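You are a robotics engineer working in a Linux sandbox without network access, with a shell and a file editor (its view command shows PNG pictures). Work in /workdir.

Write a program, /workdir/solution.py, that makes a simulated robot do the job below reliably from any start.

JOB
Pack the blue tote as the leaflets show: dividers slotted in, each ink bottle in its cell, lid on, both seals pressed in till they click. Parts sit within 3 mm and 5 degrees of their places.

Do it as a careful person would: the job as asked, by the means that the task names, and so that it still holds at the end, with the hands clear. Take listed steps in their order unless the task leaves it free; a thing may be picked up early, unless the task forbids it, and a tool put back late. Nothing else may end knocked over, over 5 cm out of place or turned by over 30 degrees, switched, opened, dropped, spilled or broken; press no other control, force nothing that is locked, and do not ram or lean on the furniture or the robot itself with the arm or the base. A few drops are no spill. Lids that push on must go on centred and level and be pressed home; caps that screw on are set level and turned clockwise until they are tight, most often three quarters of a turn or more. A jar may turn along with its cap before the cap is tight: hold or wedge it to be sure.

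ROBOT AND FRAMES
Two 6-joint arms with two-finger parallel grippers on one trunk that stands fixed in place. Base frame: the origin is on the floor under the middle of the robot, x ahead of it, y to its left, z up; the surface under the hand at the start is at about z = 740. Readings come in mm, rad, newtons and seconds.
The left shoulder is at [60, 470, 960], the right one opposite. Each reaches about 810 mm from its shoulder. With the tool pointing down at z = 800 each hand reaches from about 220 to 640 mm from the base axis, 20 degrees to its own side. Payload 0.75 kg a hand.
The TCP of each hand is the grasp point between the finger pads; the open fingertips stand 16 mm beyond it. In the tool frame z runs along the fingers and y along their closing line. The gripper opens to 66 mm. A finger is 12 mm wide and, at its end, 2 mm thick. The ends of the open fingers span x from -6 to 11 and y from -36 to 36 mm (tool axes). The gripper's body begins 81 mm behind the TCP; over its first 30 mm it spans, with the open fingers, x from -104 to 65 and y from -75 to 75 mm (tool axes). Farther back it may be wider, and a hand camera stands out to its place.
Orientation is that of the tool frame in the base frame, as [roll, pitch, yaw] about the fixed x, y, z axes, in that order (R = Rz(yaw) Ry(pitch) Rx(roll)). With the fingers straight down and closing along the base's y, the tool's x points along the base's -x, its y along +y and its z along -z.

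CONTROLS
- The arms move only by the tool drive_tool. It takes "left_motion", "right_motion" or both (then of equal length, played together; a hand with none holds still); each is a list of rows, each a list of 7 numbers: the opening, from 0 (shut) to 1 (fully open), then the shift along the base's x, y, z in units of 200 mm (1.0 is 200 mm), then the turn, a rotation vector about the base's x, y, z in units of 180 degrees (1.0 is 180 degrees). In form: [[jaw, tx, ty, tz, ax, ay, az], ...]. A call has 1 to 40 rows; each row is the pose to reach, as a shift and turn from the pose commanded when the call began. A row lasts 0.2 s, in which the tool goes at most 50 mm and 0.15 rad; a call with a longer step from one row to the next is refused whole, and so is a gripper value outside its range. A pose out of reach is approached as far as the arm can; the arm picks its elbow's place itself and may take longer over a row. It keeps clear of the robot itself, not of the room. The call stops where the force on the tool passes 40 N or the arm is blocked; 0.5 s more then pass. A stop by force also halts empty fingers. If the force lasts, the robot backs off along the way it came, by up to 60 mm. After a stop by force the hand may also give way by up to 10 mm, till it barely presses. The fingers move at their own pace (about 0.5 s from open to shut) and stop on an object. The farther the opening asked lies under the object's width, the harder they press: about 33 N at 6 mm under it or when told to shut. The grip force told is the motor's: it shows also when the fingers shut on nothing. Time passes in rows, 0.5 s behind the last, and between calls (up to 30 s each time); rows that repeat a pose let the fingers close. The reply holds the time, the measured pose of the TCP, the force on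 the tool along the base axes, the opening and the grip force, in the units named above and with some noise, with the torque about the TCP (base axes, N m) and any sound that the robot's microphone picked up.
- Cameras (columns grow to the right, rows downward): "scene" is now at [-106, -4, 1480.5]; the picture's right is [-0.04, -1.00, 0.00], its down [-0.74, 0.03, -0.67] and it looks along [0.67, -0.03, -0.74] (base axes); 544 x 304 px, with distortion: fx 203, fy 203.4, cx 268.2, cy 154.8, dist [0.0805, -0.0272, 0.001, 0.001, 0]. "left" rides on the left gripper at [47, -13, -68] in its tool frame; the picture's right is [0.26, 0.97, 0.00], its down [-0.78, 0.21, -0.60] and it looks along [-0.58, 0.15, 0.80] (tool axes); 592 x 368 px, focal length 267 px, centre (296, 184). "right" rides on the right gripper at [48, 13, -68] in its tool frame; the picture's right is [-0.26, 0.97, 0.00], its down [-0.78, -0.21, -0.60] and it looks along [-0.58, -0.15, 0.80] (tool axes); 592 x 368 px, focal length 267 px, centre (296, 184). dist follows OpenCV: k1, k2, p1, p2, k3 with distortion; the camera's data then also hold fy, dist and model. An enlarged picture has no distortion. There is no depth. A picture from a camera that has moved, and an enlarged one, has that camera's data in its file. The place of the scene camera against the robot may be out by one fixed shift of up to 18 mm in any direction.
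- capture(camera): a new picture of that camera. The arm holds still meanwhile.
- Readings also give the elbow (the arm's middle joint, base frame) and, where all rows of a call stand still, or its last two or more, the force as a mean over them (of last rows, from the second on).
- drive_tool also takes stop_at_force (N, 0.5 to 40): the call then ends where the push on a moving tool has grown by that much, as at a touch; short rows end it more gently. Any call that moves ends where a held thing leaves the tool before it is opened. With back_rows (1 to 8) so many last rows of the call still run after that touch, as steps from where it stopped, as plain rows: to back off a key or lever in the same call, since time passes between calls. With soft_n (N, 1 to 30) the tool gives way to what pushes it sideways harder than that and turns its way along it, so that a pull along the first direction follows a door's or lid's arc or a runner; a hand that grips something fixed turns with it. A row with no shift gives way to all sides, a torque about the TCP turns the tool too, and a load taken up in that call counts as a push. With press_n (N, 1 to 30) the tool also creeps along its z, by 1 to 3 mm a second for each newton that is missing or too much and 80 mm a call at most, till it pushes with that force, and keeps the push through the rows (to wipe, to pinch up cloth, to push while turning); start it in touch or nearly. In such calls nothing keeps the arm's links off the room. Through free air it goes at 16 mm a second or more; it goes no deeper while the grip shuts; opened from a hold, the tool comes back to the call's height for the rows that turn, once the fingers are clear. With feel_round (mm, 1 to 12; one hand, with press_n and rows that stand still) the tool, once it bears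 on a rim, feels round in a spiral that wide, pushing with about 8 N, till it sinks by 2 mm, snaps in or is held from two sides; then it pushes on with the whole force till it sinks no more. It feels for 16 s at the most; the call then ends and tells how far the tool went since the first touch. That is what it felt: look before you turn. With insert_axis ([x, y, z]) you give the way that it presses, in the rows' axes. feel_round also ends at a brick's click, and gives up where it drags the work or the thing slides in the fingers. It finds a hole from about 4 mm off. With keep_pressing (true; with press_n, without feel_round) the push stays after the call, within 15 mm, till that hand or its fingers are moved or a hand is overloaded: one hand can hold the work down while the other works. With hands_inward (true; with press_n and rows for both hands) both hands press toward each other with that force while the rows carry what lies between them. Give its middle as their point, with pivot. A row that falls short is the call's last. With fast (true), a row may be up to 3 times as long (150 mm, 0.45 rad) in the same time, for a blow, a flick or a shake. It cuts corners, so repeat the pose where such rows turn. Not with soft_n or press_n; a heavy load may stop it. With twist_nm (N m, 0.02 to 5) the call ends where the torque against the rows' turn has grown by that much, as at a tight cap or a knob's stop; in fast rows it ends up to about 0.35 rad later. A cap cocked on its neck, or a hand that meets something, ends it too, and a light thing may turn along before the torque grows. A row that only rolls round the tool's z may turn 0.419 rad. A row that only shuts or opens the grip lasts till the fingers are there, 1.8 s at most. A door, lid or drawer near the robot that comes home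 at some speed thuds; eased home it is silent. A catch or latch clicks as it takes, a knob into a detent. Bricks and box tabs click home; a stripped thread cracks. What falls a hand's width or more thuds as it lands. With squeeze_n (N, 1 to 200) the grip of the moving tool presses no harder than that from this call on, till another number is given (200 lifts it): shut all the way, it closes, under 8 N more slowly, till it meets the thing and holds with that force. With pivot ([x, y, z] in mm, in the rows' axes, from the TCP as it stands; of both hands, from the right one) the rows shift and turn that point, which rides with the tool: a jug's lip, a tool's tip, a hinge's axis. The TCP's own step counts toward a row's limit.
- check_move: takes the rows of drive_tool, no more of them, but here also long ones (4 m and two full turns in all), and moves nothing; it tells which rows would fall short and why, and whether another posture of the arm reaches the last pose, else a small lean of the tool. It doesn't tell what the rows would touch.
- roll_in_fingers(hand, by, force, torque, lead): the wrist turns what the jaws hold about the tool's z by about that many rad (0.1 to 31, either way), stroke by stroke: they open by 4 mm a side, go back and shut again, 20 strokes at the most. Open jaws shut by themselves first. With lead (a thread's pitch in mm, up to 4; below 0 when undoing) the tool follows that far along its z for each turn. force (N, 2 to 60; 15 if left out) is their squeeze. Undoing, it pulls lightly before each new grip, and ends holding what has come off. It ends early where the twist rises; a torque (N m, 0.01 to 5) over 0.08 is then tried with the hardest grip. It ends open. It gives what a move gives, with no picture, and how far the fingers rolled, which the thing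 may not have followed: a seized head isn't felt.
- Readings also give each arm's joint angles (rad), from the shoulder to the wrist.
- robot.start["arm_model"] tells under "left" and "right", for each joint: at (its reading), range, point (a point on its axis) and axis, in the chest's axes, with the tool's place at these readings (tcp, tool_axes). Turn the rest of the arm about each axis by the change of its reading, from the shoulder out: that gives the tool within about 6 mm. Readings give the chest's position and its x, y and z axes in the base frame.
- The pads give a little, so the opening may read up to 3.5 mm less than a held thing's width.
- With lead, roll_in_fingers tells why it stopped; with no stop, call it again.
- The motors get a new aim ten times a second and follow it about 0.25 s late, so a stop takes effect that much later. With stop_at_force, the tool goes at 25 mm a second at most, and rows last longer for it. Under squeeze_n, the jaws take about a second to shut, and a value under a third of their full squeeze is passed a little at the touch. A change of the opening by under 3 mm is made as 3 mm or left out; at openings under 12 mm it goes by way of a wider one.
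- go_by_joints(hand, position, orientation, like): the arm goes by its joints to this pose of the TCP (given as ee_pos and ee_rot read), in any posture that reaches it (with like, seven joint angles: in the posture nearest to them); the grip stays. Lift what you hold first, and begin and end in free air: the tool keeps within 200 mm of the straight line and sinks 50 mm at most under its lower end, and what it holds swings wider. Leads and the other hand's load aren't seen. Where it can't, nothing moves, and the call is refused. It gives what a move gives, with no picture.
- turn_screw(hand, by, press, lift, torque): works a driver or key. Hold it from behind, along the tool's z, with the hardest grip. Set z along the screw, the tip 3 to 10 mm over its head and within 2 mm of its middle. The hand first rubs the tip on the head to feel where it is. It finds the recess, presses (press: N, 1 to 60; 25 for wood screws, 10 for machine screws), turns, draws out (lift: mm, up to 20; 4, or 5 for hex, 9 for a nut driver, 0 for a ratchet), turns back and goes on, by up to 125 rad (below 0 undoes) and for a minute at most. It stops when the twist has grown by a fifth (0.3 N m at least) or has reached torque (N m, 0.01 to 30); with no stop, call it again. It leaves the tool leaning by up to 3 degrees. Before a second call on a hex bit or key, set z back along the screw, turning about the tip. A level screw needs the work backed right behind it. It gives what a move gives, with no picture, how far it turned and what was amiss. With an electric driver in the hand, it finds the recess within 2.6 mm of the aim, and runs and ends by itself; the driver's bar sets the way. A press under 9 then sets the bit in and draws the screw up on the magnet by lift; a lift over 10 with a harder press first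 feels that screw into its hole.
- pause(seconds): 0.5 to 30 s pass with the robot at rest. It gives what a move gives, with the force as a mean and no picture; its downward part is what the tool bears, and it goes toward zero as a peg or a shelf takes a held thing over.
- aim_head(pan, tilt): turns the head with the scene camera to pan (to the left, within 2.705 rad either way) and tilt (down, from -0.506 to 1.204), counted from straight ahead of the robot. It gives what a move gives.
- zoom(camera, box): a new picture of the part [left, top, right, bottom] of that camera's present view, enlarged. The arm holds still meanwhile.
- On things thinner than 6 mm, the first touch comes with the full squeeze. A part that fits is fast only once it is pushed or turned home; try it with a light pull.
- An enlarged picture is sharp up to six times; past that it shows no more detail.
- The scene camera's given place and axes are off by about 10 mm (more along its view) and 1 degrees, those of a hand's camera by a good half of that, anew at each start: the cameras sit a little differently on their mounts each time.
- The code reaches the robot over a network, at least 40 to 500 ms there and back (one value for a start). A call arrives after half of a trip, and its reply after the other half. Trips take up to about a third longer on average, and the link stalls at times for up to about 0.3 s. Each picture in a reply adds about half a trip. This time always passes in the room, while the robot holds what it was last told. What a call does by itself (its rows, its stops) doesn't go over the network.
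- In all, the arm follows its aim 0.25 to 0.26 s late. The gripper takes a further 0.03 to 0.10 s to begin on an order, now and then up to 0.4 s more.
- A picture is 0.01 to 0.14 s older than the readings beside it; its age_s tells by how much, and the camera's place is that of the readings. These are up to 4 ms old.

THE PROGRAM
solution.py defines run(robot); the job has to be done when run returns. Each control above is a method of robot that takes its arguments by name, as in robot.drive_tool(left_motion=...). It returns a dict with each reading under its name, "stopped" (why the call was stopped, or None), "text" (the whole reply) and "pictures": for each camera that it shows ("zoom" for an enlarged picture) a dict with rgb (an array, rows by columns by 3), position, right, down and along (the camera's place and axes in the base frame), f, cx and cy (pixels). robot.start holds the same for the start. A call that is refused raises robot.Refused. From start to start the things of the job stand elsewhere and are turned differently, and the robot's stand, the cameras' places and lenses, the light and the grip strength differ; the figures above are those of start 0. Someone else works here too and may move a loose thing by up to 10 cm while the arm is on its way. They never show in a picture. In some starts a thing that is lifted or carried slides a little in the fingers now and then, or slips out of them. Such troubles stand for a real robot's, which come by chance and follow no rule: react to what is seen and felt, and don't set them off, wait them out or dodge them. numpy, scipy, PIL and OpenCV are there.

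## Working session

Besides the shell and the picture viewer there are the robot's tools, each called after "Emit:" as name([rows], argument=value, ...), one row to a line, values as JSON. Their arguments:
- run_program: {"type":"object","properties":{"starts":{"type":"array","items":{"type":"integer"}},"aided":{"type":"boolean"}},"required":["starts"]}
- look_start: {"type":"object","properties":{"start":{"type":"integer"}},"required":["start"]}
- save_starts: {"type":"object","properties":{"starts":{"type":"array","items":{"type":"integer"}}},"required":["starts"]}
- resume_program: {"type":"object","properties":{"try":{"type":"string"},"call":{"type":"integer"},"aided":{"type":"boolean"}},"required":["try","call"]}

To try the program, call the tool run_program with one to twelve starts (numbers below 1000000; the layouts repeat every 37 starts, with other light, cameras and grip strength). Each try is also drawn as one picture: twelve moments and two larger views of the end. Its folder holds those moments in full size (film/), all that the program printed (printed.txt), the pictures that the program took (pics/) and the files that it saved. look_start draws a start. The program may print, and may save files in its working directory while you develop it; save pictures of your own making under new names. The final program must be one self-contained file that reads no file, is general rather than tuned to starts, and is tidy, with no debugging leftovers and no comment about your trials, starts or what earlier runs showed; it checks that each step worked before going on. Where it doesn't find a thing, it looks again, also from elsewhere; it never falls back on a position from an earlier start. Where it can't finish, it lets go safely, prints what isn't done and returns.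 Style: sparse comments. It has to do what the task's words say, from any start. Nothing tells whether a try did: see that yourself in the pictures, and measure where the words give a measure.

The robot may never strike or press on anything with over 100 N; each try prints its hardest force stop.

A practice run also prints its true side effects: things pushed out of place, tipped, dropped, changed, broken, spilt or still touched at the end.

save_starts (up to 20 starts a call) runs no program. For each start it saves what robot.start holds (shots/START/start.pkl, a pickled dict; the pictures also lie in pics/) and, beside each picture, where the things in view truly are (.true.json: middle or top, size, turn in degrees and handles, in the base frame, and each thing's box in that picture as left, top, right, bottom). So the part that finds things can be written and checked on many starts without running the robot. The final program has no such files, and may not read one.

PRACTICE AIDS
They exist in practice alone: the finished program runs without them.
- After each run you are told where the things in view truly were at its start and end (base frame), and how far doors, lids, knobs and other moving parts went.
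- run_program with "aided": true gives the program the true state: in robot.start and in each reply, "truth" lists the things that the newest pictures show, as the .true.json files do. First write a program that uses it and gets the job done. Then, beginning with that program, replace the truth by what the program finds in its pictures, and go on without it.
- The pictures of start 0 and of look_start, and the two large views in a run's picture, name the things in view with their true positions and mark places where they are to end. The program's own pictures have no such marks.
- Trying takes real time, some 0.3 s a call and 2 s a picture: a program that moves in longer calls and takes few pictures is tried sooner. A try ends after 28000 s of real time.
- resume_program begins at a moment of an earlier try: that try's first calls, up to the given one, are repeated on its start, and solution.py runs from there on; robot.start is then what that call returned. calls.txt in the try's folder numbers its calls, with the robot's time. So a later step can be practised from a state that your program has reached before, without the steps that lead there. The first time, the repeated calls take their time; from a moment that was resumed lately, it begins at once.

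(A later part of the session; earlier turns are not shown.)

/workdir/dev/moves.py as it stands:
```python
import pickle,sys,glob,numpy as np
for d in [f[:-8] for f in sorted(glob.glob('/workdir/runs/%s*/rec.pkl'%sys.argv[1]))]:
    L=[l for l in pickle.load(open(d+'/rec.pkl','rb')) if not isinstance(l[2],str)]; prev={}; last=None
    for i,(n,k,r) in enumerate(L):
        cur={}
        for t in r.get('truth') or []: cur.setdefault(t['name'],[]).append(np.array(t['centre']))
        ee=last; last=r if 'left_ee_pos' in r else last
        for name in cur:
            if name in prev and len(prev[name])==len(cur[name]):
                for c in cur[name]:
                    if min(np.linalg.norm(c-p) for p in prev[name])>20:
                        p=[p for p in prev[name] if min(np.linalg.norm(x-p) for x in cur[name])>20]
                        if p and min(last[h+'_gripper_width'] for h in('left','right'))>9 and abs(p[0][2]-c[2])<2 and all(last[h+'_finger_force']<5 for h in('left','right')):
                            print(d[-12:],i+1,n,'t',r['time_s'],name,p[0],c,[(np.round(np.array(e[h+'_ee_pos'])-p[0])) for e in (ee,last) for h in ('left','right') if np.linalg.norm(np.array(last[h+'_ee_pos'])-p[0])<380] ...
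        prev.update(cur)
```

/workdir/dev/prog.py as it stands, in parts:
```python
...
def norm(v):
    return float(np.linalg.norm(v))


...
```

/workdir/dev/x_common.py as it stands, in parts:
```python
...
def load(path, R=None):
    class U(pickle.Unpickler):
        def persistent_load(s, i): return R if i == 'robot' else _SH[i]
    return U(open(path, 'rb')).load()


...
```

View /workdir/dev/m.png

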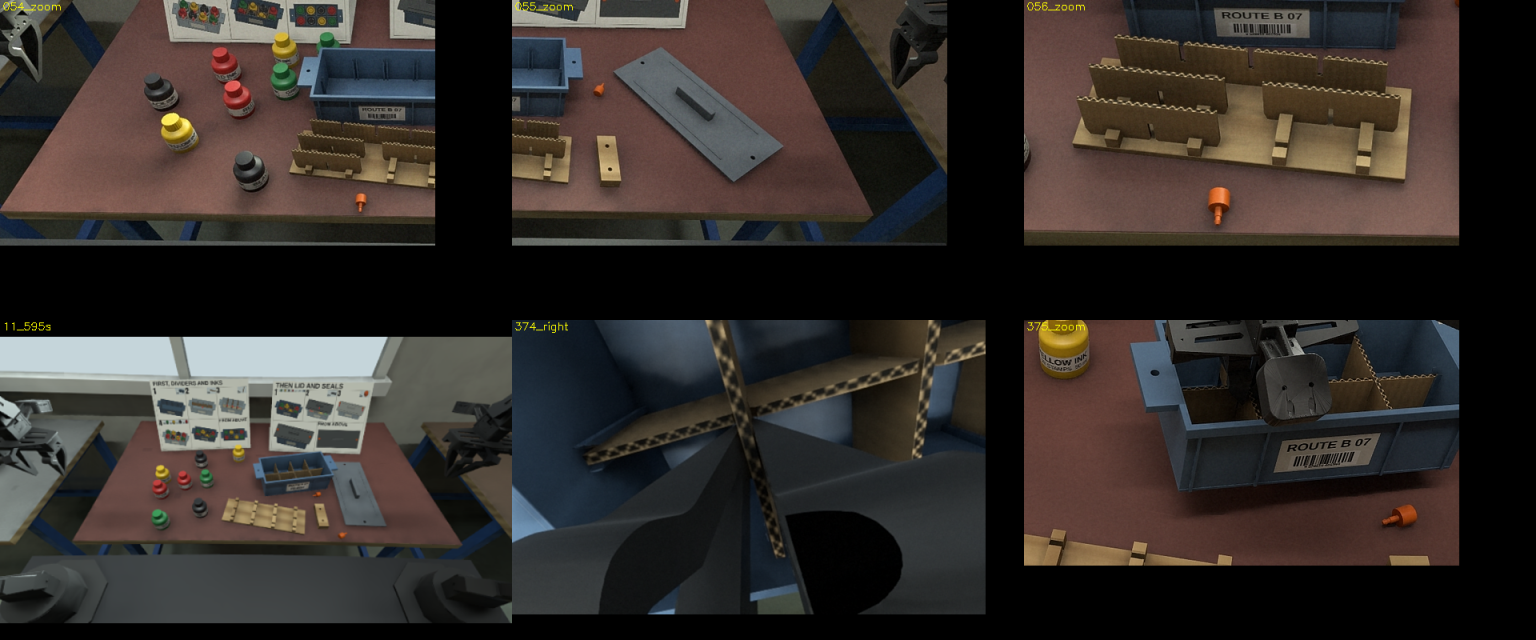

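```bash
cd /workdir; grep -A16 -m1 "does not sit" runs/026_start75/log.txt | cut -c1-190; grep -B7 -m1 "TROUBLE the tote is not" runs/026_start75/log.txt | cut -c1-150; echo; python dev/moves.py 026 | cut -c1-170; grep "MOVE\|TROUBLE\|SEARCH" runs/026_start122/log.txt | tail -17 | cut -c1-110; grep -B5 -m1 "red bottle is not seen" runs/026_start122/log.txt | cut -c1-130
```

```text
TROUBLE the red bottle does not sit in its place
   grip 65.7
CHECKPOINT 599 t 1022.9
MOVE left yellow bottle [340. 240.]->[571. 144.] place 6 cost 0.4 tilt 23,23 cpu 1 lacking []
   fit149 yellow l n[88] s0.80 d[-0.6  0.6  0.6 -0.   0.1  0. ] sd[0.1 0.2 0.2 0.1 0.1 3. ]
   fit150 yellow l n[64] s0.74 d[-0.1 -0.6  0.1 -0.   0.1 -0. ] sd[0.1 0.2 0.2 0.1 0.1 2. ]
   grip 49.7
   grip 28.8
  STOP 617 stopped in row 9 (left hand): the held thing left the tool; the commanded pose is now the measured one
TROUBLE the arm was stopped
   grip 39.1
CHECKPOINT 621 t 1056.1
MOVE left yellow bottle [361. 245.]->[570. 144.] place 6 cost 0.4 tilt 24,23 cpu 1 lacking []
   fit151 yellow l n[88] s0.80 d[-1.3 -0.2  0.6  0.   0.1 -0. ] sd[0.2 0.1 0.2 0.1 0.1 3. ]
   fit152 yellow l n[70] s0.80 d[ 0.4 -0.   0.3 -0.   0.   0. ] sd[0.2 0.1 0.2 0.1 0.1 2. ]
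   grip 50.0
   grip 29.0
MOVE right long divider [422.  33.]->[ 518. -134.] place 0 cost 2.0 tilt 18,18 cpu 1 lacking []
   fit7 rack r n[70] s0.93 d[-0.7  2.  -0.1  0.   0.  -0. ] sd[0.9 0.1 0.5 0.1 0.1 0.1]
   fit8 rack r n[31] s0.82 d[-0.3 -0.1  0.1  0.   0.   0. ] sd[0.7 0.2 0.5 0.1 0.1 0.1]
   grip 23.8
   grip 2.9
   fit9 tote r n[1] s0.02 d[-0.  -0.2 -0.4  0.  -0.  -0. ] sd[1.5 0.8 0.9 0.2 0.2 0.4]
   fit10 tote s n[9] s0.03 d[-0.1 -0.6  0.3  0.   0.   0.1] sd[0.8 1.1 0.9 0.2 0.2 0.3]
TROUBLE the tote is not where it was

026_start121 891 drive_tool t 1544.1 leaflet [832.  93. 873.] [ 807. -418.  873.] []
026_start121 955 drive_tool t 1665.9 leaflet [832.  93. 873.] [ 807. -418.  873.] []
026_start121 957 drive_tool t 1669.3 leaflet [ 807. -418.  873.] [832.  93. 873.] []
026_start121 981 drive_tool t 1713.0 leaflet [832.  93. 873.] [ 807. -418.  873.] []
026_start121 983 drive_tool t 1716.4 leaflet [ 807. -418.  873.] [832.  93. 873.] []
026_start121 1003 drive_tool t 1754.3 leaflet [832.  93. 873.] [ 807. -418.  873.] []
026_start121 1005 drive_tool t 1757.7 leaflet [ 807. -418.  873.] [832.  93. 873.] []
026_start121 1024 drive_tool t 1792.1 leaflet [832.  93. 873.] [ 807. -418.  873.] []
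026_start121 1026 drive_tool t 1795.3 leaflet [ 807. -418.  873.] [832.  93. 873.] []
/026_start75 139 drive_tool t 269.6 blue tote [ 514. -135.  783.] [ 556. -176.  783.] [array([-114.,   51.,  187.]), array([-89., 181.,  60.])]
MOVE left green bottle [726. 333.]->[500.  77.] place 5 cost 1.7 tilt 40,39 cpu 2 lacking ['black bottle']
MOVE left red bottle [564.  73.]->[561.  74.] place 10 cost 1.6 tilt 30,30 cpu 2 lacking ['black bottle']
MOVE left yellow bottle [721. 135.]->[630. 360.] place None cost 9.0 tilt 54,54 cpu 1 lacking ['black bottle']
MOVE left yellow bottle [630. 359.]->[567. 202.] place 6 cost 0.1 tilt 17,16 cpu 2 lacking ['black bottle']
TROUBLE the yellow bottle does not sit in its place
MOVE left yellow bottle [569. 203.]->[567. 202.] place 6 cost 0.5 tilt 16,17 cpu 2 lacking ['black bottle']
SEARCH ['black bottle'] -> []
MOVE right tote [533. 172.]->[ 550. -220.] place None cost 3.4 tilt 45,45 cpu 10 lacking []
TROUBLE the hand does not get round the tote
MOVE right tote [533. 172.]->[ 550. -200.] place None cost 3.5 tilt 45,45 cpu 3 lacking []
TROUBLE the hand does not get round the tote
MOVE right tote [534. 172.]->[ 550. -240.] place None cost 3.9 tilt 45,45 cpu 2 lacking []
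TROUBLE the hand does not get round the tote
MOVE right seal [ 446. -602.]->[ 444. -600.] place None cost 6.0 tilt 30,30 cpu 3 lacking []
MOVE right seal [ 445. -599.]->[ 444. -600.] place None cost 6.0 tilt 30,30 cpu 4 lacking []
MOVE right tote [534. 172.]->[ 550. -240.] place None cost 4.4 tilt 45,45 cpu 3 lacking []
SEARCH ['tote'] -> ['tote']
   bring h30 miss[-0.3  0.2 -1. ] F[ 3.3 -3.1 -0.9] true[-97.3 -31.4  69. ] tilt0
   fit431 tote l n[41] s1.00 d[ 0.4 -0.   0.   0.   0.1 -0.1] sd[0.4 0.8 0.5 0.2 0.1 0.2]
   fit432 tote s n[188] s1.00 d[-0.  -0.1 -0.  -0.  -0.  -0. ] sd[0.2 0.6 0.6 0.2 0.2 0.2]
   fit433 red bo l+s n[32, 7] s0.44 d[ 0.4 -0.2  0.1 -0.6 -0.3 -0. ] sd[0.2 0.1 0.1 0.2 0.3 0.6]
   fit434 red bo l+s n[40, 7] s0.52 d[ 1.4 -0.4  0.5 -0.6 -1.8 -0. ] sd[0.2 0.1 0.1 0.2 0.4 0.6]
TROUBLE the red bottle is not seen in the hand
```

View /workdir/runs/026_start122/film.png

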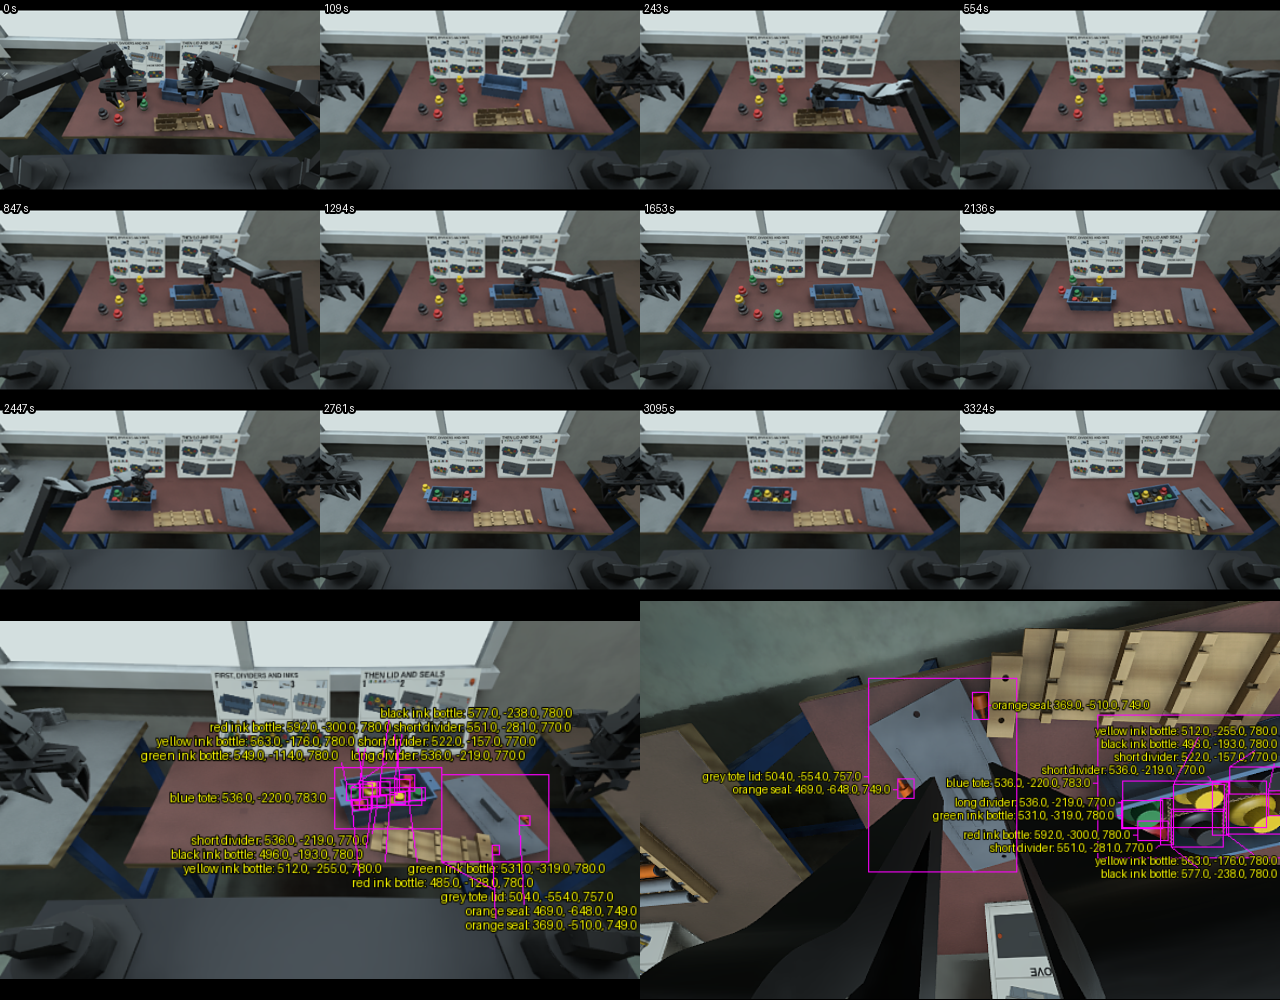

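```bash
cd /workdir; grep "MOVE\|TROUBLE\|SEARCH\|TRUE tote\|TRUE lid\|TRUE seal\|SOUND" runs/026_start121/log.txt | tail -12 | cut -c1-110;  grep -h -A9 "MOVE.*tote" runs/026_start{122,75,82,98}/log.txt | grep "MOVE.*tote\|TRUE tote" | cut -c1-100; python - <<'E'
import pickle,numpy as np
np.set_printoptions(precision=1,suppress=True)
for s in (121,122):
    L=[l for l in pickle.load(open(f'runs/026_start{s}/rec.pkl','rb')) if not isinstance(l[2],str)]; prev=None
    for i,(n,k,r) in enumerate(L):
        if n!='drive_tool': continue
        h=[x for x in k if x.endswith('motion')][0][:-7]
        t=[t for t in r.get('truth') or [] if 'blue' in t['name']]
        if 5.5<r[h+'_gripper_width']<14 and r[h+'_finger_force']>10 and t and (prev is None or np.linalg.norm(np.array(t[0]['centre'])-prev)>4):
            print(s,i,len(k[h+'_motion']),t[0]['centre'],t[0]['yaw'],t[0].get('tilt'),r[h+'_ee_pos'],np.array(r[h+'_ee_rot'])*57.3,r[h+'_ft_force'],r[h+'_wrist_torque'],r[h+'_gripper_width'])
        if t: prev=np.array(t[0]['centre'])
E
```

```text
   TRUE seal [0.8 0.3 0. ] tilt 0 yaw 28.0 tote [490.0, 31.0, 783.0] -93.0
MOVE right lid [485.  32.]->[ 500. -100.] place None cost 1.6 tilt 36,35 cpu 3 lacking []
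   TRUE lid [-0.1 -1.   0. ] tilt 0 yaw 0.0 tote [493.0, -86.0, 783.0] -82.0
MOVE right lid [491. -85.]->[ 480. -120.] place None cost 0.5 tilt 18,17 cpu 3 lacking []
   TRUE lid [-1.  0.  0.] tilt 0 yaw 0.0 tote [480.0, -110.0, 783.0] -88.0
MOVE right lid [ 475. -109.]->[ 480. -140.] place None cost 0.1 tilt 9,8 cpu 4 lacking []
   TRUE lid [-0.9 -1.1  0. ] tilt 0 yaw 0.0 tote [475.0, -129.0, 783.0] -94.0
MOVE right lid [ 472. -128.]->[ 500. -140.] place None cost 0.1 tilt 9,8 cpu 4 lacking []
   TRUE lid [-1. -1.  0.] tilt 0 yaw 0.0 tote [492.0, -131.0, 783.0] -90.0
MOVE right lid [ 489. -130.]->[ 490. -160.] place None cost 0.1 tilt 9,8 cpu 3 lacking []
   TRUE lid [-1. -1.  0.] tilt 0 yaw 0.0 tote [487.0, -146.0, 783.0] -89.0
    R.say('MOVE', describe(m), 'cpu %.0f' % (time.process_time() - t0), 'lacking', [x.name for x in s.lacking(
MOVE right tote [ 648. -166.]->[ 550. -240.] place None cost 0.6 tilt 27,27 cpu 2 lacking []
   TRUE tote [-0.  7. -0.] tilt 0 yaw 0.0 tote [550.0, -233.0, 783.0] 91.0
MOVE right tote [ 560. -239.]->[530. 160.] place None cost 3.3 tilt 45,45 cpu 3 lacking []
   TRUE tote [ 9. -4.  0.] tilt 0 yaw 0.0 tote [539.0, 156.0, 783.0] 88.0
MOVE left tote [539. 152.]->[540. 180.] place None cost 0.4 tilt 0,0 cpu 1 lacking []
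   TRUE tote [-6. -2.  0.] tilt 0 yaw 0.0 tote [534.0, 178.0, 783.0] 89.0
MOVE right tote [533. 172.]->[ 550. -220.] place None cost 3.4 tilt 45,45 cpu 10 lacking []
MOVE right tote [533. 172.]->[ 550. -200.] place None cost 3.5 tilt 45,45 cpu 3 lacking []
MOVE right tote [534. 172.]->[ 550. -240.] place None cost 3.9 tilt 45,45 cpu 2 lacking []
MOVE right tote [534. 172.]->[ 550. -240.] place None cost 4.4 tilt 45,45 cpu 3 lacking []
   TRUE tote [-14.  20.   0.] tilt 0 yaw 0.0 tote [536.0, -220.0, 783.0] 103.0
MOVE right tote [543. -49.]->[ 520. -140.] place None cost 0.4 tilt 18,17 cpu 3 lacking []
   TRUE tote [-6.  5.  0.] tilt 0 yaw 0.0 tote [514.0, -135.0, 783.0] -89.0
MOVE right tote [ 562. -174.]->[530. 120.] place None cost 2.6 tilt 45,44 cpu 3 lacking []
   TRUE tote [ 5. -8. -0.] tilt 0 yaw 0.0 tote [535.0, 112.0, 783.0] -93.0
MOVE left tote [546. -65.]->[ 520. -140.] place None cost 2.6 tilt 45,45 cpu 2 lacking ['short divid
   TRUE tote [12.  8.  0.] tilt 0 yaw 0.0 tote [532.0, -132.0, 783.0] -80.0
MOVE right tote [562. -28.]->[ 560. -180.] place None cost 0.8 tilt 26,26 cpu 19 lacking []
   TRUE tote [-7. 12.  0.] tilt 0 yaw 0.0 tote [553.0, -168.0, 783.0] -80.0
121 344 40 [496.0, 0.0, 783.0] -95.0 0 [425.1, 10.1, 821.3] [-177.9   25.3  -91.9] [-8.2, -11.3, 2.9] [-0.07, -0.49, -0.25] 7.8
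121 345 10 [490.0, 31.0, 785.0] -93.0 1 [419.1, 38.4, 823.8] [-177.9   25.6  -91. ] [-0.3, -0.9, 0.7] [-0.27, -0.22, -0.1] 7.5
121 946 38 [493.0, -86.0, 783.0] -82.0 0 [488.7, -90.9, 844.8] [179.8 -33.9  98.3] [5.2, 8.0, -0.5] [-0.09, 0.24, -0.13] 13.5
121 972 19 [480.0, -110.0, 783.0] -88.0 0 [476.0, -106.9, 850.7] [-177.6   16.7  -89.1] [0.9, 4.9, 0.6] [-0.06, -0.15, 0.18] 13.5
121 994 22 [475.0, -129.0, 783.0] -94.0 0 [473.7, -124.5, 850.6] [-177.3    7.9  -96.5] [-5.3, -1.1, 0.8] [0.32, -0.18, 0.41] 13.5
121 1015 12 [492.0, -131.0, 783.0] -90.0 0 [491.9, -126.1, 851.4] [-178.3    7.4  -89.8] [-1.6, 3.5, 0.2] [-0.09, 0.3, -0.08] 13.5
121 1037 12 [487.0, -146.0, 783.0] -89.0 0 [484.6, -143.0, 852.1] [-177.6    7.6  -89.1] [6.2, 9.6, 0.5] [-0.24, 0.12, 0.01] 13.5
122 104 38 [550.0, -233.0, 783.0] 91.0 0 [487.8, -236.3, 830.4] [179.1  29.1 -94.4] [-2.1, 0.5, -0.3] [0.06, -0.51, 0.03] 7.2
122 1015 40 [556.0, -88.0, 783.0] 90.0 0 [497.5, -193.2, 828.3] [-178.2  -46.9   85. ] [-7.3, -4.7, 3.4] [-0.02, -0.2, 0.05] 6.9
122 1016 40 [546.0, 71.0, 783.0] 89.0 0 [485.2, -33.6, 829.6] [-176.9  -46.8   83.4] [-8.1, -8.8, 3.5] [-0.03, -0.22, -0.1] 6.9
122 1017 25 [539.0, 156.0, 783.0] 88.0 0 [476.4, 53.1, 830.8] [-176.   -46.8   82.8] [-8.3, -9.8, 0.6] [0.06, -0.2, -0.2] 6.9
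122 1088 11 [534.0, 177.0, 783.0] 89.0 0 [469.1, 177.0, 825.4] [-179.8   -0.6   86.2] [2.9, -4.5, 0.1] [-0.04, -0.37, -0.29] 7.2
122 2041 40 [516.0, 46.0, 783.0] 98.0 0 [467.8, -36.9, 823.5] [-177.1  -47.    87.8] [9.4, 11.6, -0.5] [-0.09, -0.35, 0.21] 7.8
122 2042 40 [527.0, -108.0, 783.0] 101.0 0 [482.7, -193.8, 822.7] [-178.   -46.8   91.8] [8.8, 8.1, -2.0] [0.04, -0.34, 0.03] 7.8
122 2043 31 [536.0, -220.0, 783.0] 103.0 0 [494.5, -306.9, 823.2] [-178.8  -46.9   95.1] [-9.6, 4.5, 0.1] [0.04, -0.44, 0.08] 7.5
```

```bash
cd /workdir; ls; wc -l src/*.py dev/*.py; cat src/a_*.py src/b_*.py
```

```text
bak
dev
pics
runs
shots
solution.py
src
start0
   202 src/a_base.py
   144 src/b_arm.py
   183 src/c_shapes.py
   261 src/d_see.py
   352 src/e_plan.py
   376 src/f_room.py
   262 src/g_work.py
    16 dev/all_scene.py
     6 dev/build.py
    42 dev/colstat.py
    87 dev/draw.py
     7 dev/ed.py
    54 dev/edge0.py
    30 dev/fit_arm.py
    38 dev/fit_fing.py
    32 dev/fit_tote.py
    36 dev/harness.py
    25 dev/j0.py
    23 dev/kin0.py
    26 dev/layouts.py
    34 dev/lib0.py
    14 dev/mont.py
    15 dev/moves.py
    36 dev/offplan.py
    31 dev/offplan2.py
    38 dev/offsee.py
     7 dev/plot.py
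  1780 dev/prog.py
     9 dev/showlog.py
     3 dev/t.py
    27 dev/x_1.py
    19 dev/x_2.py
     9 dev/x_3.py
    30 dev/x_4.py
    19 dev/x_5.py
    37 dev/x_6.py
    29 dev/x_close.py
    58 dev/x_common.py
    11 dev/x_id.py
    26 dev/x_move.py
    56 dev/x_spy.py
  4490 total
"""Packs the blue tote: dividers, ink bottles, lid and seals.

Poses are 4x4 matrices in the base frame (mm). Every part is located by fitting its known
shape to the edges in a picture; the same fits calibrate the arms and the cameras.
"""
import contextlib
import copy
import functools
import itertools

import cv2
import numpy as np
from scipy.spatial import ConvexHull
from scipy.spatial.transform import Rotation

TABLE = 740.0
HANDS = ("left", "right")
SIDE = {"left": -1, "right": 1}
X, Y, Z = np.eye(3)
DEG = np.pi / 180


class Trouble(Exception):
    """A step did not work."""


def must(done, otherwise):
    if not done:
        raise Trouble(otherwise)


# ---------------------------------------------------------------- geometry

def rx(a):
    c, s = np.cos(a), np.sin(a)
    return np.array([[1, 0, 0], [0, c, -s], [0, s, c]])


def ry(a):
    c, s = np.cos(a), np.sin(a)
    return np.array([[c, 0, s], [0, 1, 0], [-s, 0, c]])


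def rz(a):
    c, s = np.cos(a), np.sin(a)
    return np.array([[c, -s, 0], [s, c, 0], [0, 0, 1]])


def turn(v):
    return cv2.Rodrigues(np.array(v, float))[0]


def rotvec(R):
    v = 0.5 * np.array([R[2, 1] - R[1, 2], R[0, 2] - R[2, 0], R[1, 0] - R[0, 1]])
    s, c = np.linalg.norm(v), (np.trace(R) - 1) / 2
    if c < -0.9:
        return Rotation.from_matrix(R).as_rotvec()
    return v * (np.arctan2(s, c) / s if s > 1e-12 else 1)


def pose(p=(0, 0, 0), R=None):
    T = np.eye(4)
    T[:3, 3] = p
    if R is not None:
        T[:3, :3] = R
    return T


def flat(x, y, yaw, z=TABLE):
    return pose((x, y, z), rz(yaw))


def inv(T):
    return pose(-T[:3, :3].T @ T[:3, 3], T[:3, :3].T)


def apply(T, P):
    return np.asarray(P, float) @ T[:3, :3].T + T[:3, 3]


def nudge(v):
    return pose(v[:3], turn(v[3:]))


def gap(A, B):
    """The shift and turn, in A's axes, that lead from A to B."""
    D = inv(A) @ B
    return np.r_[D[:3, 3], rotvec(D[:3, :3])]


def shifted(T, d):
    return pose(d) @ T


def yaw_of(T):
    return np.arctan2(T[1, 0], T[0, 0])


def wrap(a, period=2 * np.pi):
    return (a + period / 2) % period - period / 2


def unit(v):
    v = np.asarray(v, float)
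    return v / (np.linalg.norm(v, axis=-1, keepdims=True) + 1e-12)


def norm(v):
    return float(np.linalg.norm(v))


# ---------------------------------------------------------------- arm kinematics

SHOULDER = {"left": np.array([60.0, 470, 960]), "right": np.array([60.0, -470, 960])}
UPPER, FORE, HAND = float(np.hypot(60, 300)), 300.0, 199.8
CRANK = float(np.arctan2(60, 300))
TOOL_AXES = np.array([[0, 0, 1.0], [0, 1, 0], [-1, 0, 0]])
DOWN = np.diag([-1.0, 1, -1])
LOW = np.array([-2.0, -1.2, 0.2, -2.2, 0.2, -2.85])
HIGH = np.array([2.0, 1.19, 2.7, 2.2, 2.08, 2.85])


def links(hand, q):
    """Elbow, wrist and tool pose at the joint angles q."""
    side = SIDE[hand]
    base = rz(side * q[0])
    elbow = SHOULDER[hand] + base @ ry(q[1]) @ [60.0, 0, 300]
    fore = base @ ry(q[1] + q[2] - np.pi / 2)
    wrist = elbow + FORE * fore[:, 0]
    R = fore @ rx(side * q[3]) @ ry(q[4]) @ rx(side * q[5])
    return elbow, wrist, pose(wrist + HAND * R[:, 0], R @ TOOL_AXES)


def forward(hand, q):
    return links(hand, q)[2]


def inverses(hand, T):
    """Joint angles for a stack of tool poses, and how far the wrist lies from the shoulder."""
    side = SIDE[hand]
    d = T[:, :3, 3] - HAND * T[:, :3, 2] - SHOULDER[hand].astype(T.dtype)
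    span = np.sqrt(np.einsum("ij,ij->i", d, d))
    r = np.clip(span, 50, UPPER + FORE - 0.1)
    azimuth, rise = np.arctan2(d[:, 1], d[:, 0]), np.arctan2(d[:, 2], np.hypot(d[:, 0], d[:, 1]))
    q1 = np.pi / 2 - CRANK - rise - np.arccos((UPPER ** 2 + r ** 2 - FORE ** 2) / (2 * UPPER * r))
    pitch = np.arccos((FORE ** 2 + r ** 2 - UPPER ** 2) / (2 * FORE * r)) - rise
    ca, sa, cp, sp = np.cos(azimuth), np.sin(azimuth), np.cos(pitch), np.sin(pitch)
    fore = np.stack([ca * cp, sa * cp, -sp, -sa, ca, 0 * ca, ca * sp, sa * sp, cp], 1).reshape(-1, 3, 3)
    M = fore @ T[:, :3, :3]
    return np.c_[side * azimuth, q1, np.pi / 2 - q1 + pitch, side * np.arctan2(M[:, 1, 2], -M[:, 2, 2]),
                 np.arccos(np.clip(M[:, 0, 2], -1, 1)), side * np.arctan2(M[:, 0, 1], -M[:, 0, 0])], span


def inverse(hand, T):
    q, span = inverses(hand, T[None])
    return q[0] if span[0] < UPPER + FORE - 1 else None


def strain(hand, T):
    """How badly each pose suits the arm: 0 is at ease, infinite is out of reach."""
    d = T[:, :3, 3] - HAND * T[:, :3, 2] - SHOULDER[hand]
    near, cost = np.einsum("ij,ij->i", d, d) < 597 ** 2, np.full(len(T), np.inf, np.float32)
    q, span = inverses(hand, T[near].astype(np.float32))
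    limits = np.maximum(0, [(span - 540) / 40, (q[:, 1] - 1.12) / 0.045, (0.4 - q[:, 4]) / 0.15])
    ease = (limits ** 2).sum(0) + 0.15 * q[:, 3] ** 2 + 0.03 * q[:, 5] ** 2
    cost[near] = np.where(((q > LOW) & (q < HIGH)).all(1), ease, np.inf)
    return cost


def within_reach(hand, T, span=585):
    d = T[:3, 3] - HAND * T[:3, 2] - SHOULDER[hand]
    return shifted(T, -unit(d) * max(0, norm(d) - span))


def leaning(bearing, tilt, roll=0.0):
    """The tool points down, tilted towards the bearing; unrolled, its camera is underneath."""
    return rz(bearing) @ ry(-tilt) @ DOWN @ rz(roll)


def bearing_of(hand, p):
    return np.arctan2(p[1] - SHOULDER[hand][1], p[0] - SHOULDER[hand][0])


def jacobian(hand, q):
    """How the tool shifts and turns, in its own axes, with each joint."""
    T = forward(hand, q)
    return np.array([gap(T, forward(hand, q + 1e-5 * e)) / 1e-5 for e in np.eye(6)]).T


def loads(hand, q, extra=0.0):
    """Gravity's torque on each joint, in units of that on a level, stretched shoulder."""
    elbow, wrist, T = links(hand, q)
    side, shoulder = SIDE[hand], SHOULDER[hand]
    base = rz(side * q[0])
    fore = base @ ry(q[1] + q[2] - np.pi / 2)
    grip = T[:3, 3] - 110 * T[:3, 2] - 10 * T[:3, 0]
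    masses = [(0.7, 0.3 * shoulder + 0.7 * elbow, 1), (0.75, (elbow + wrist) / 2, 2),
              (0.8, grip, 5), (extra, T[:3, 3], 5)]
    joints = [(shoulder, side * Z), (shoulder, base[:, 1]), (elbow, base[:, 1]), (wrist, side * fore[:, 0]),
              (wrist, (fore @ rx(side * q[3]))[:, 1]), (wrist, side * T[:3, 2])]
    return np.array([sum(m * (a[1] * (p[0] - o[0]) - a[0] * (p[1] - o[1])) for m, p, last in masses if j <= last)
                     for j, (o, a) in enumerate(joints)]) / 1000


# ---------------------------------------------------------------- one arm

SAG = np.array([0, 30, 24, 110, 90, 0]) * 1e-3
PLAY = np.array([4.4, 10.8, 7.5, 2.8, 3.4, 4.5]) * 1e-3
CLOSE = np.array([0.8, 1.0, 1.5, 2.5, 2.5, 4]) * 1e-3
WANDER = np.array([0.6] * 3 + [0.002] * 3)
READING = np.array([0.1] * 3 + [0.0006] * 3)
LIMITS = np.array([[-3.0, -1.7, 0.06, -3.0, 0.1, -3.04], [3.0, 1.21, 3.0, 3.0, 2.17, 3.04]])
OPEN = 66.0


def told(reply, hand):
    return pose(reply[hand + "_ee_pos"], Rotation.from_euler("xyz", reply[hand + "_ee_rot"]).as_matrix())


def euler(T):
    return [float(a) for a in Rotation.from_matrix(T[:3, :3]).as_euler("xyz")]


def line(A, B, step=6.0):
    d, w = B[:3, 3] - A[:3, 3], rotvec(B[:3, :3] @ A[:3, :3].T)
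    n = int(max(norm(d) / step, norm(w) * 400 / step)) + 1
    return [pose(A[:3, 3] + d * t, turn(w * t) @ A[:3, :3]) for t in np.arange(1, n + 1) / n]


class Arm:
    """Each joint sags under its load and lags by its play; both are learnt and commanded ahead."""

    def __init__(self, robot, hand):
        self.robot, self.hand = robot, hand
        self.offset = np.zeros(6)
        self.jaw, self.load, self.snapped = OPEN, 0.0, False
        self.give = np.c_[SAG, PLAY, np.zeros(6)]
        self.doubt = np.array([np.diag([0.2 * s, 0.25 * p, 0.002]) ** 2 for s, p in zip(SAG, PLAY)])
        self.read(robot.start)
        self.aim, self.adrift = self.q - self.sag(self.q), True

    def read(self, reply):
        q = np.delete(np.array(reply[self.hand + "_joint angles"], float), 2)
        J = jacobian(self.hand, q) / READING[:, None]
        self.q = q + np.linalg.solve(J.T @ J + np.eye(6) / 0.001 ** 2, J.T @ (gap(forward(self.hand, q), told(reply, self.hand)) / READING))
        self.width = float(reply[self.hand + "_gripper_width"])
        self.force = np.array(reply[self.hand + "_ft_force"], float)
        self.text = reply["text"]
        self.snapped |= any(sound in str(reply.get("heard")) for sound in ("snap", "click"))

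    def tool(self):
        return forward(self.hand, self.q + self.offset)

    def joints(self, T):
        q = inverse(self.hand, T)
        must(q is not None, "a pose is out of reach")
        return np.clip(q - self.offset, LIMITS[0], LIMITS[1])

    def sag(self, q):
        return self.give[:, 0] * loads(self.hand, q, self.load) + self.give[:, 2]

    def home(self, q):
        """Goes to q by the joints, which also makes the commanded pose known again."""
        aim = q - self.sag(q)
        T = forward(self.hand, aim)
        self.read(self.robot.go_by_joints(hand=self.hand, position=[float(v) for v in T[:3, 3]], orientation=euler(T),
                                          like=[float(a) for a in np.insert(aim, 2, 0)]))
        self.aim, self.adrift = aim, False

    def send(self, aims, **options):
        """Plays joint commands as rows; tells whether they all ran."""
        rows, last, before = [], self.aim, forward(self.hand, self.aim)
        for aim in aims:
            T = forward(self.hand, aim)
            d = gap(before, T)
            n = int(max(norm(d[:3]) / 44, norm(d[3:]) / 0.13)) + 1
            rows += [last + (aim - last) * (i + 1) / n for i in range(n)]
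            last, before = aim, T
        for i in range(0, len(rows), 40):
            origin, motion = forward(self.hand, self.aim), []
            for aim in rows[i:i + 40]:
                T = forward(self.hand, aim)
                step = np.r_[(T[:3, 3] - origin[:3, 3]) / 200, rotvec(T[:3, :3] @ origin[:3, :3].T) / np.pi]
                motion.append([self.jaw / OPEN] + [float(v) for v in step])
            reply = self.robot.drive_tool(**{self.hand + "_motion": motion}, **options)
            self.read(reply)
            if reply["stopped"] or "out of reach" in self.text:
                self.aim, self.adrift = self.q - ("measured one" not in str(reply["stopped"])) * self.sag(self.q), True
                return False
            self.aim = aim
        return True

    def follow(self, path, learn=True, hold=2):
        """Leads the joints through path, one point a row, and ends with the play relaxed."""
        start, mark, way, aims = self.q, self.q.copy(), np.zeros(6), []
        for i, q in enumerate(path):
            ahead = path[min(i + 1, len(path) - 1)]
            moving = np.abs(ahead - mark) > CLOSE
            way = np.where(moving, np.sign(ahead - mark), way)
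            mark = np.where(moving, ahead, mark)
            if i == 0:
                aims.append(start - self.sag(start) + 0.8 * way * self.give[:, 1])
            aims.append(q - self.sag(q) + way * self.give[:, 1])
        end, peak = path[-1], aims[-1]
        if not self.send(aims + [peak] * hold + [end - self.sag(end)]):
            return False
        if learn and not self.adrift:
            noise = 1e-6 + ((np.linalg.pinv(jacobian(self.hand, end)) * WANDER) ** 2).sum(1)
            for j in np.flatnonzero(np.abs(end - start) > 0.015):
                row = np.array([loads(self.hand, end, self.load)[j], -way[j], 1])
                P = self.doubt[j] + np.diag([0, 0.03 * PLAY[j], 2e-4]) ** 2
                gain = P @ row / (row @ P @ row + noise[j])
                self.give[j] += gain * np.clip(self.q[j] - peak[j] - row @ self.give[j], -0.008, 0.008)
                self.doubt[j] = P - np.outer(gain, row @ P)
        return True

    def swing(self, *goals, pace=30.0):
        """Through joint positions, in free air."""
        path, q = [], self.q
        for goal in goals:
            poses = [forward(self.hand, q + (goal - q) * t) for t in np.linspace(0, 1, 5)]
            steps = [gap(a, b) for a, b in zip(poses, poses[1:])]
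            n = int(sum(max(norm(d[:3]), 300 * norm(d[3:])) for d in steps) / pace * 1.3) + 2
            t = np.arange(1, n + 1) / n
            path += [q + (goal - q) * s for s in 0.5 * t + 0.25 * (1 - np.cos(np.pi * t))]
            q = goal
        return self.follow(path)

    def slide(self, T, step=6.0, learn=True):
        """Straight to the tool pose T."""
        return self.follow([self.joints(P) for P in line(self.tool(), T, step)], learn)

    def settle(self, T, within=0.7, tries=6, point=(0, 0, 0), learn=True):
        """Corrects till the given point of the tool is where T has it; height counts half."""
        goal, extra = self.joints(T), np.zeros(6)
        for i in range(tries + 1):
            miss = apply(self.tool(), point) - apply(T, point)
            if i == tries or norm(miss * [1, 1, 0.5]) < within * (1 + 0.1 * i) and norm(gap(T, self.tool())[3:]) < 0.015:
                return miss
            self.follow([goal + extra], learn, hold=1)
            extra += 0.25 * (goal - self.q)

    def grip(self, opening, rows=4, **options):
        self.jaw = float(np.clip(opening, 0, OPEN))
        self.send([self.aim] * rows, **options)
        return self.width
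```

```bash
cd /workdir; cat src/c_*.py
```

```text
# ---------------------------------------------------------------- shapes

class Solid:
    """A convex body."""

    def __init__(self, corners):
        self.corners = np.array(corners, float)
        self.hull = ConvexHull(self.corners)
        self.planes = np.unique(self.hull.equations.round(5), axis=0)
        self.middle = (self.corners.min(0) + self.corners.max(0)) / 2
        self.radius = np.linalg.norm(self.corners - self.middle, axis=1).max()

    def distance(self, P):
        return (P @ self.planes[:, :3].T + self.planes[:, 3]).max(-1)

    def hides(self, eye, P, grow):
        a, b = (Q @ self.planes[:, :3].T + self.planes[:, 3] - grow for Q in (eye, P))
        t = a / np.where(a == b, 1e-9, a - b)
        enter, leave = np.where(a > 0, t, 0).max(1), np.where(b > 0, t, 1).min(1)
        return (enter < leave) & ~((a > 0) & (b > 0)).any(1)

    def skin(self, step):
        """Points on the surface, about step apart."""
        P = []
        for tri in self.corners[self.hull.simplices]:
            n = int(np.ptp(tri, axis=0).max() / step * 2) + 1
            P.append(np.array([(i, j, n - i - j) for i in range(n + 1) for j in range(n + 1 - i)]) @ tri / n)
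        P = np.vstack([self.corners] + P)
        return P[np.unique(np.round(P / step), axis=0, return_index=True)[1]]


def block(xs, ys, zs):
    return Solid(list(itertools.product(xs, ys, zs)))


def lathe(profile):
    return Solid([(r * np.cos(a), r * np.sin(a), z) for r, z in profile for a in np.arange(16) * np.pi / 8])


def stroke(a, b, outward, step=5.0):
    """Edge samples: point, direction, and the way that leads off the face."""
    a, b = np.array(a, float), np.array(b, float)
    n = max(1, round(norm(b - a) / step))
    return np.array([np.r_[a + (b - a) * (i + 0.5) / n, unit(b - a), outward] for i in range(n)])


def rims(corners, across, step=4.0):
    """Both rims of a plate, each sample with the normals of its two faces; the corners run round across."""
    corners, rows = np.array(corners, float), []
    for a, b in zip(corners, np.roll(corners, -1, 0)):
        side = unit(np.cross(b - a, across))
        for d in (across, -across):
            samples = stroke(a + d, b + d, unit(side + unit(d)), step)
            rows.append(np.c_[samples, np.tile(np.r_[side, unit(d)], (len(samples), 1))])
    return np.vstack(rows)


def slab(hx, hy, low, high, step=5.0):
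    return rims([(x, y, (low + high) / 2) for x, y in ((-hx, -hy), (hx, -hy), (hx, hy), (-hx, hy))], Z * (high - low) / 2, step)


def frame(hx, hy, z, way=1, step=5.0):
    return np.vstack([stroke((-hx, s * hy, z), (hx, s * hy, z), s * way * Y, step) for s in (1, -1)]
                     + [stroke((s * hx, -hy, z), (s * hx, hy, z), s * way * X, step) for s in (1, -1)])


def ring(r, z, x=0.0, way=1, n=24):
    a = np.arange(n) * 2 * np.pi / n
    c, s, o = np.cos(a), np.sin(a), np.zeros(n)
    return np.c_[x + r * c, r * s, o + z, -s, c, o, way * c, way * s, o]


def outline(profile, eye, step):
    """The silhouette of a convex turned body as seen from eye."""
    r, z = np.array([(0, profile[0][1])] + profile + [(0, profile[-1][1])], float).T
    normal = unit(np.c_[np.diff(z), -np.diff(r)])
    cos = (r[1:] - normal[:, 1] * (eye[2] - z[1:]) / np.maximum(normal[:, 0], 1e-9)) / np.hypot(eye[0], eye[1])
    limit, rows = np.arccos(np.clip(cos, -1, 1)), []
    for i in range(1, len(profile) + 1):
        for s in (1, -1):
            n = int(abs(limit[i] - limit[i - 1]) * r[i] / step)
            out = unit(normal[i] + normal[i - 1])
            rows += [(s * (limit[i - 1] + (limit[i] - limit[i - 1]) * (k + 0.5) / n), r[i], z[i], 0, 1, 0, *out) for k in range(n)]
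            dr, dz = r[i + 1] - r[i], z[i + 1] - z[i]
            n = max(1, round(np.hypot(dr, dz) / step)) if 0 < limit[i] < np.pi and dz else 0
            rows += [(s * limit[i], r[i] + dr * (k + 0.5) / n, z[i] + dz * (k + 0.5) / n, dr, 0, dz, *normal[i]) for k in range(n)]
    a, r, z, dr, da, dz, nr, nz = np.reshape(rows, (-1, 8)).T
    c, s = np.cos(a + np.arctan2(eye[1], eye[0])), np.sin(a + np.arctan2(eye[1], eye[0]))
    return np.c_[r * c, r * s, z, unit(np.c_[dr * c - da * s, dr * s + da * c, dz]), nr * c, nr * s, nz]


class Shape:
    def __init__(self, name, colour, solids, edges=(), plates=(), profiles=(), step=3.0):
        self.name, self.colour, self.solids, self.profiles, self.step = name, colour, solids, profiles, step
        self.lines, self.plates = np.vstack([np.zeros((0, 9)), *edges]), np.vstack([np.zeros((0, 15)), *plates])
        self.corners = np.vstack([s.corners for s in solids])
        self.middle = (self.corners.min(0) + self.corners.max(0)) / 2
        self.radius = np.linalg.norm(self.corners - self.middle, axis=1).max()
        self.turns = np.array([pose(R=rz(a)) for a in np.linspace(0, 2 * np.pi, 24 if profiles else 2, False)])

    def skin(self):
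        return np.vstack([s.skin(min(10, self.radius / 5)) for s in self.solids])

    def core(self):
        """Points a little inside the surface."""
        P = np.vstack([s.middle + 0.7 * (s.skin(self.radius / 5) - s.middle) for s in self.solids])
        return P[::len(P) // 120 + 1]

    def edges(self, eye):
        P, ray = self.plates, eye - self.plates[:, :3]
        contour = (P[:, 9:12] * ray).sum(1) * (P[:, 12:] * ray).sum(1) < 0
        return np.vstack([self.lines, P[contour, :9]] + [outline(p, eye, self.step) for p in self.profiles])

    def hides(self, eye, P, grow):
        hit = np.zeros(len(P), bool)
        rays = unit(P - eye)
        for s in self.solids:
            near = ~hit & (np.linalg.norm(np.cross(rays, s.middle - eye), axis=1) < s.radius + 2 * abs(grow))
            if near.any():
                hit[near] = s.hides(eye, P[near], grow)
        return hit


RIM, FLOOR, HOLE, PITCH = 86.0, 4.0, 148.0, 64.0
SIGNS = list(itertools.product((1, -1), repeat=2))

TOTE = Shape("tote", "blue",
             [block((-132, 132), (-68, 68), (0, FLOOR))]
             + [block((-134, 134), (64 * s, 70 * s), (0, RIM)) for s in (1, -1)]
             + [block((128 * s, 134 * s), (-70, 70), (0, RIM)) for s in (1, -1)]
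             + [block((134 * s, 162 * s), (-40, 40), (RIM - 8, RIM)) for s in (1, -1)],
             [frame(128, 64, RIM, -1)]
             + [stroke((-134, 70 * s, RIM), (134, 70 * s, RIM), s * Y) for s in (1, -1)]
             + [stroke((162 * s, -40, RIM), (162 * s, 40, RIM), s * X) for s in (1, -1)]
             + [stroke((136 * s, 40 * t, RIM), (162 * s, 40 * t, RIM), t * Y) for s, t in SIGNS]
             + [stroke((134 * s, 42 * t, RIM), (134 * s, 70 * t, RIM), s * X) for s, t in SIGNS])

BODY = [(25, 0), (26, 1.2), (26, 44), (24.6, 47), (20, 50), (13, 53.5)]
CAP = [(15, 53.3), (15, 72.6)]
BOTTLE = {c: Shape(c + " bottle", c, [lathe(BODY), lathe(CAP)], profiles=[BODY, CAP])
          for c in ("green", "yellow", "black", "red")}
HEAD, STEM = [(9, 16), (9, 30.4), (7.6, 32)], [(1.5, 0), (3, 3), (3, 16)]
SEAL = Shape("seal", "orange", [lathe(HEAD), lathe(STEM)], profiles=[HEAD, STEM], step=1.2)
LID = Shape("lid", "grey", [block((-162, 162), (-70, 70), (6, 10)), block((-45, 45), (-7.3, 7.3), (10, 34)),
                            block((-127, 127), (-63, 63), (0, 6))],
            [frame(44.5, 6.3, 33), ring(3.9, 10, HOLE, -1, 12), ring(3.9, 10, -HOLE, -1, 12)], [slab(162, 70, 6, 10)])
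RACK = Shape("rack", "card", [block((-150, 150), (-50, 50), (0, 8))]
             + [block((x - 6, x + 6), (-48, 48), (8, 20)) for x in (-113, -39, 39, 113)], plates=[slab(150, 50, 0, 8)])
HOLDER = Shape("holder", "card", [block((-48, 48), (-17, 17), (0, 22))], plates=[slab(48, 17, 0, 22, 3)])


def divider(name, half, bottom, top):
    corners = [(-half, 8), (3 - half, 0), *bottom, (half - 3, 0), (half, 8), (half, 52), *top, (-half, 52)]
    solid = Solid([(x, y, z) for x, z in corners for y in (-2, 2)])
    return Shape(name, "card", [solid], plates=[rims([(x, 0, z) for x, z in corners], -2 * Y, 3)])


LONG = divider("long divider", 125, [], [(x + d, z) for x in (PITCH, 0, -PITCH)
                                         for d, z in ((4, 52), (2.4, 49), (2.4, 26), (-2.4, 26), (-2.4, 49), (-4, 52))])
SHORT = divider("short divider", 61, [(-4.5, 0), (-2.4, 3), (-2.4, 27), (2.4, 27), (2.4, 3), (4.5, 0)], [])
TRUNK = Shape("trunk", None, [block((-300, 180), (-640, 640), (700, 840))])

FINGER = [(x, y, z) for xs, ys, z in (((-2, 8), (0, 1.5), 15.5), ((-21.5, 18), (0, 25), -40)) for x in xs for y in ys]
KNUCKLE = [(x, y, z) for xs, ys, z in (((-20, 18), (0, 23), -35), ((-26, 28), (0, 28), -48), ((-28, 28), (0, 30), -81))
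           for x in xs for y in ys]
HOUSING = [block((-30, 30), (-75, 75), (-111, -81)), block((-104, -30), (-24, 24), (-135, -81)),
           block((-35, 35), (-35, 35), (-200, -111)), block((30, 66), (-26, 26), (-100, -68))]


@functools.lru_cache(None)
def gripper(opening, fingers_only=False):
    solids, edges = [] if fingers_only else list(HOUSING), []
    for s in (1, -1):
        place = lambda p: (p[0], s * (opening / 2 + p[1]), p[2])
        solids += [Solid([place(p) for p in part]) for part in (FINGER, KNUCKLE)]
        edges += [stroke(place((8.44, 2.33, 14)), place((13.63, 13.93, -12)), s * Y, 1.5),
                  stroke(place((-1, 0, 15.5)), place((7, 0, 15.5)), Z, 1.0),
                  stroke(place((-2.49, 0.14, 13)), place((-14.46, 3.49, -20)), -s * Y, 1.5)]
    return Shape("gripper", None, solids, edges)
```

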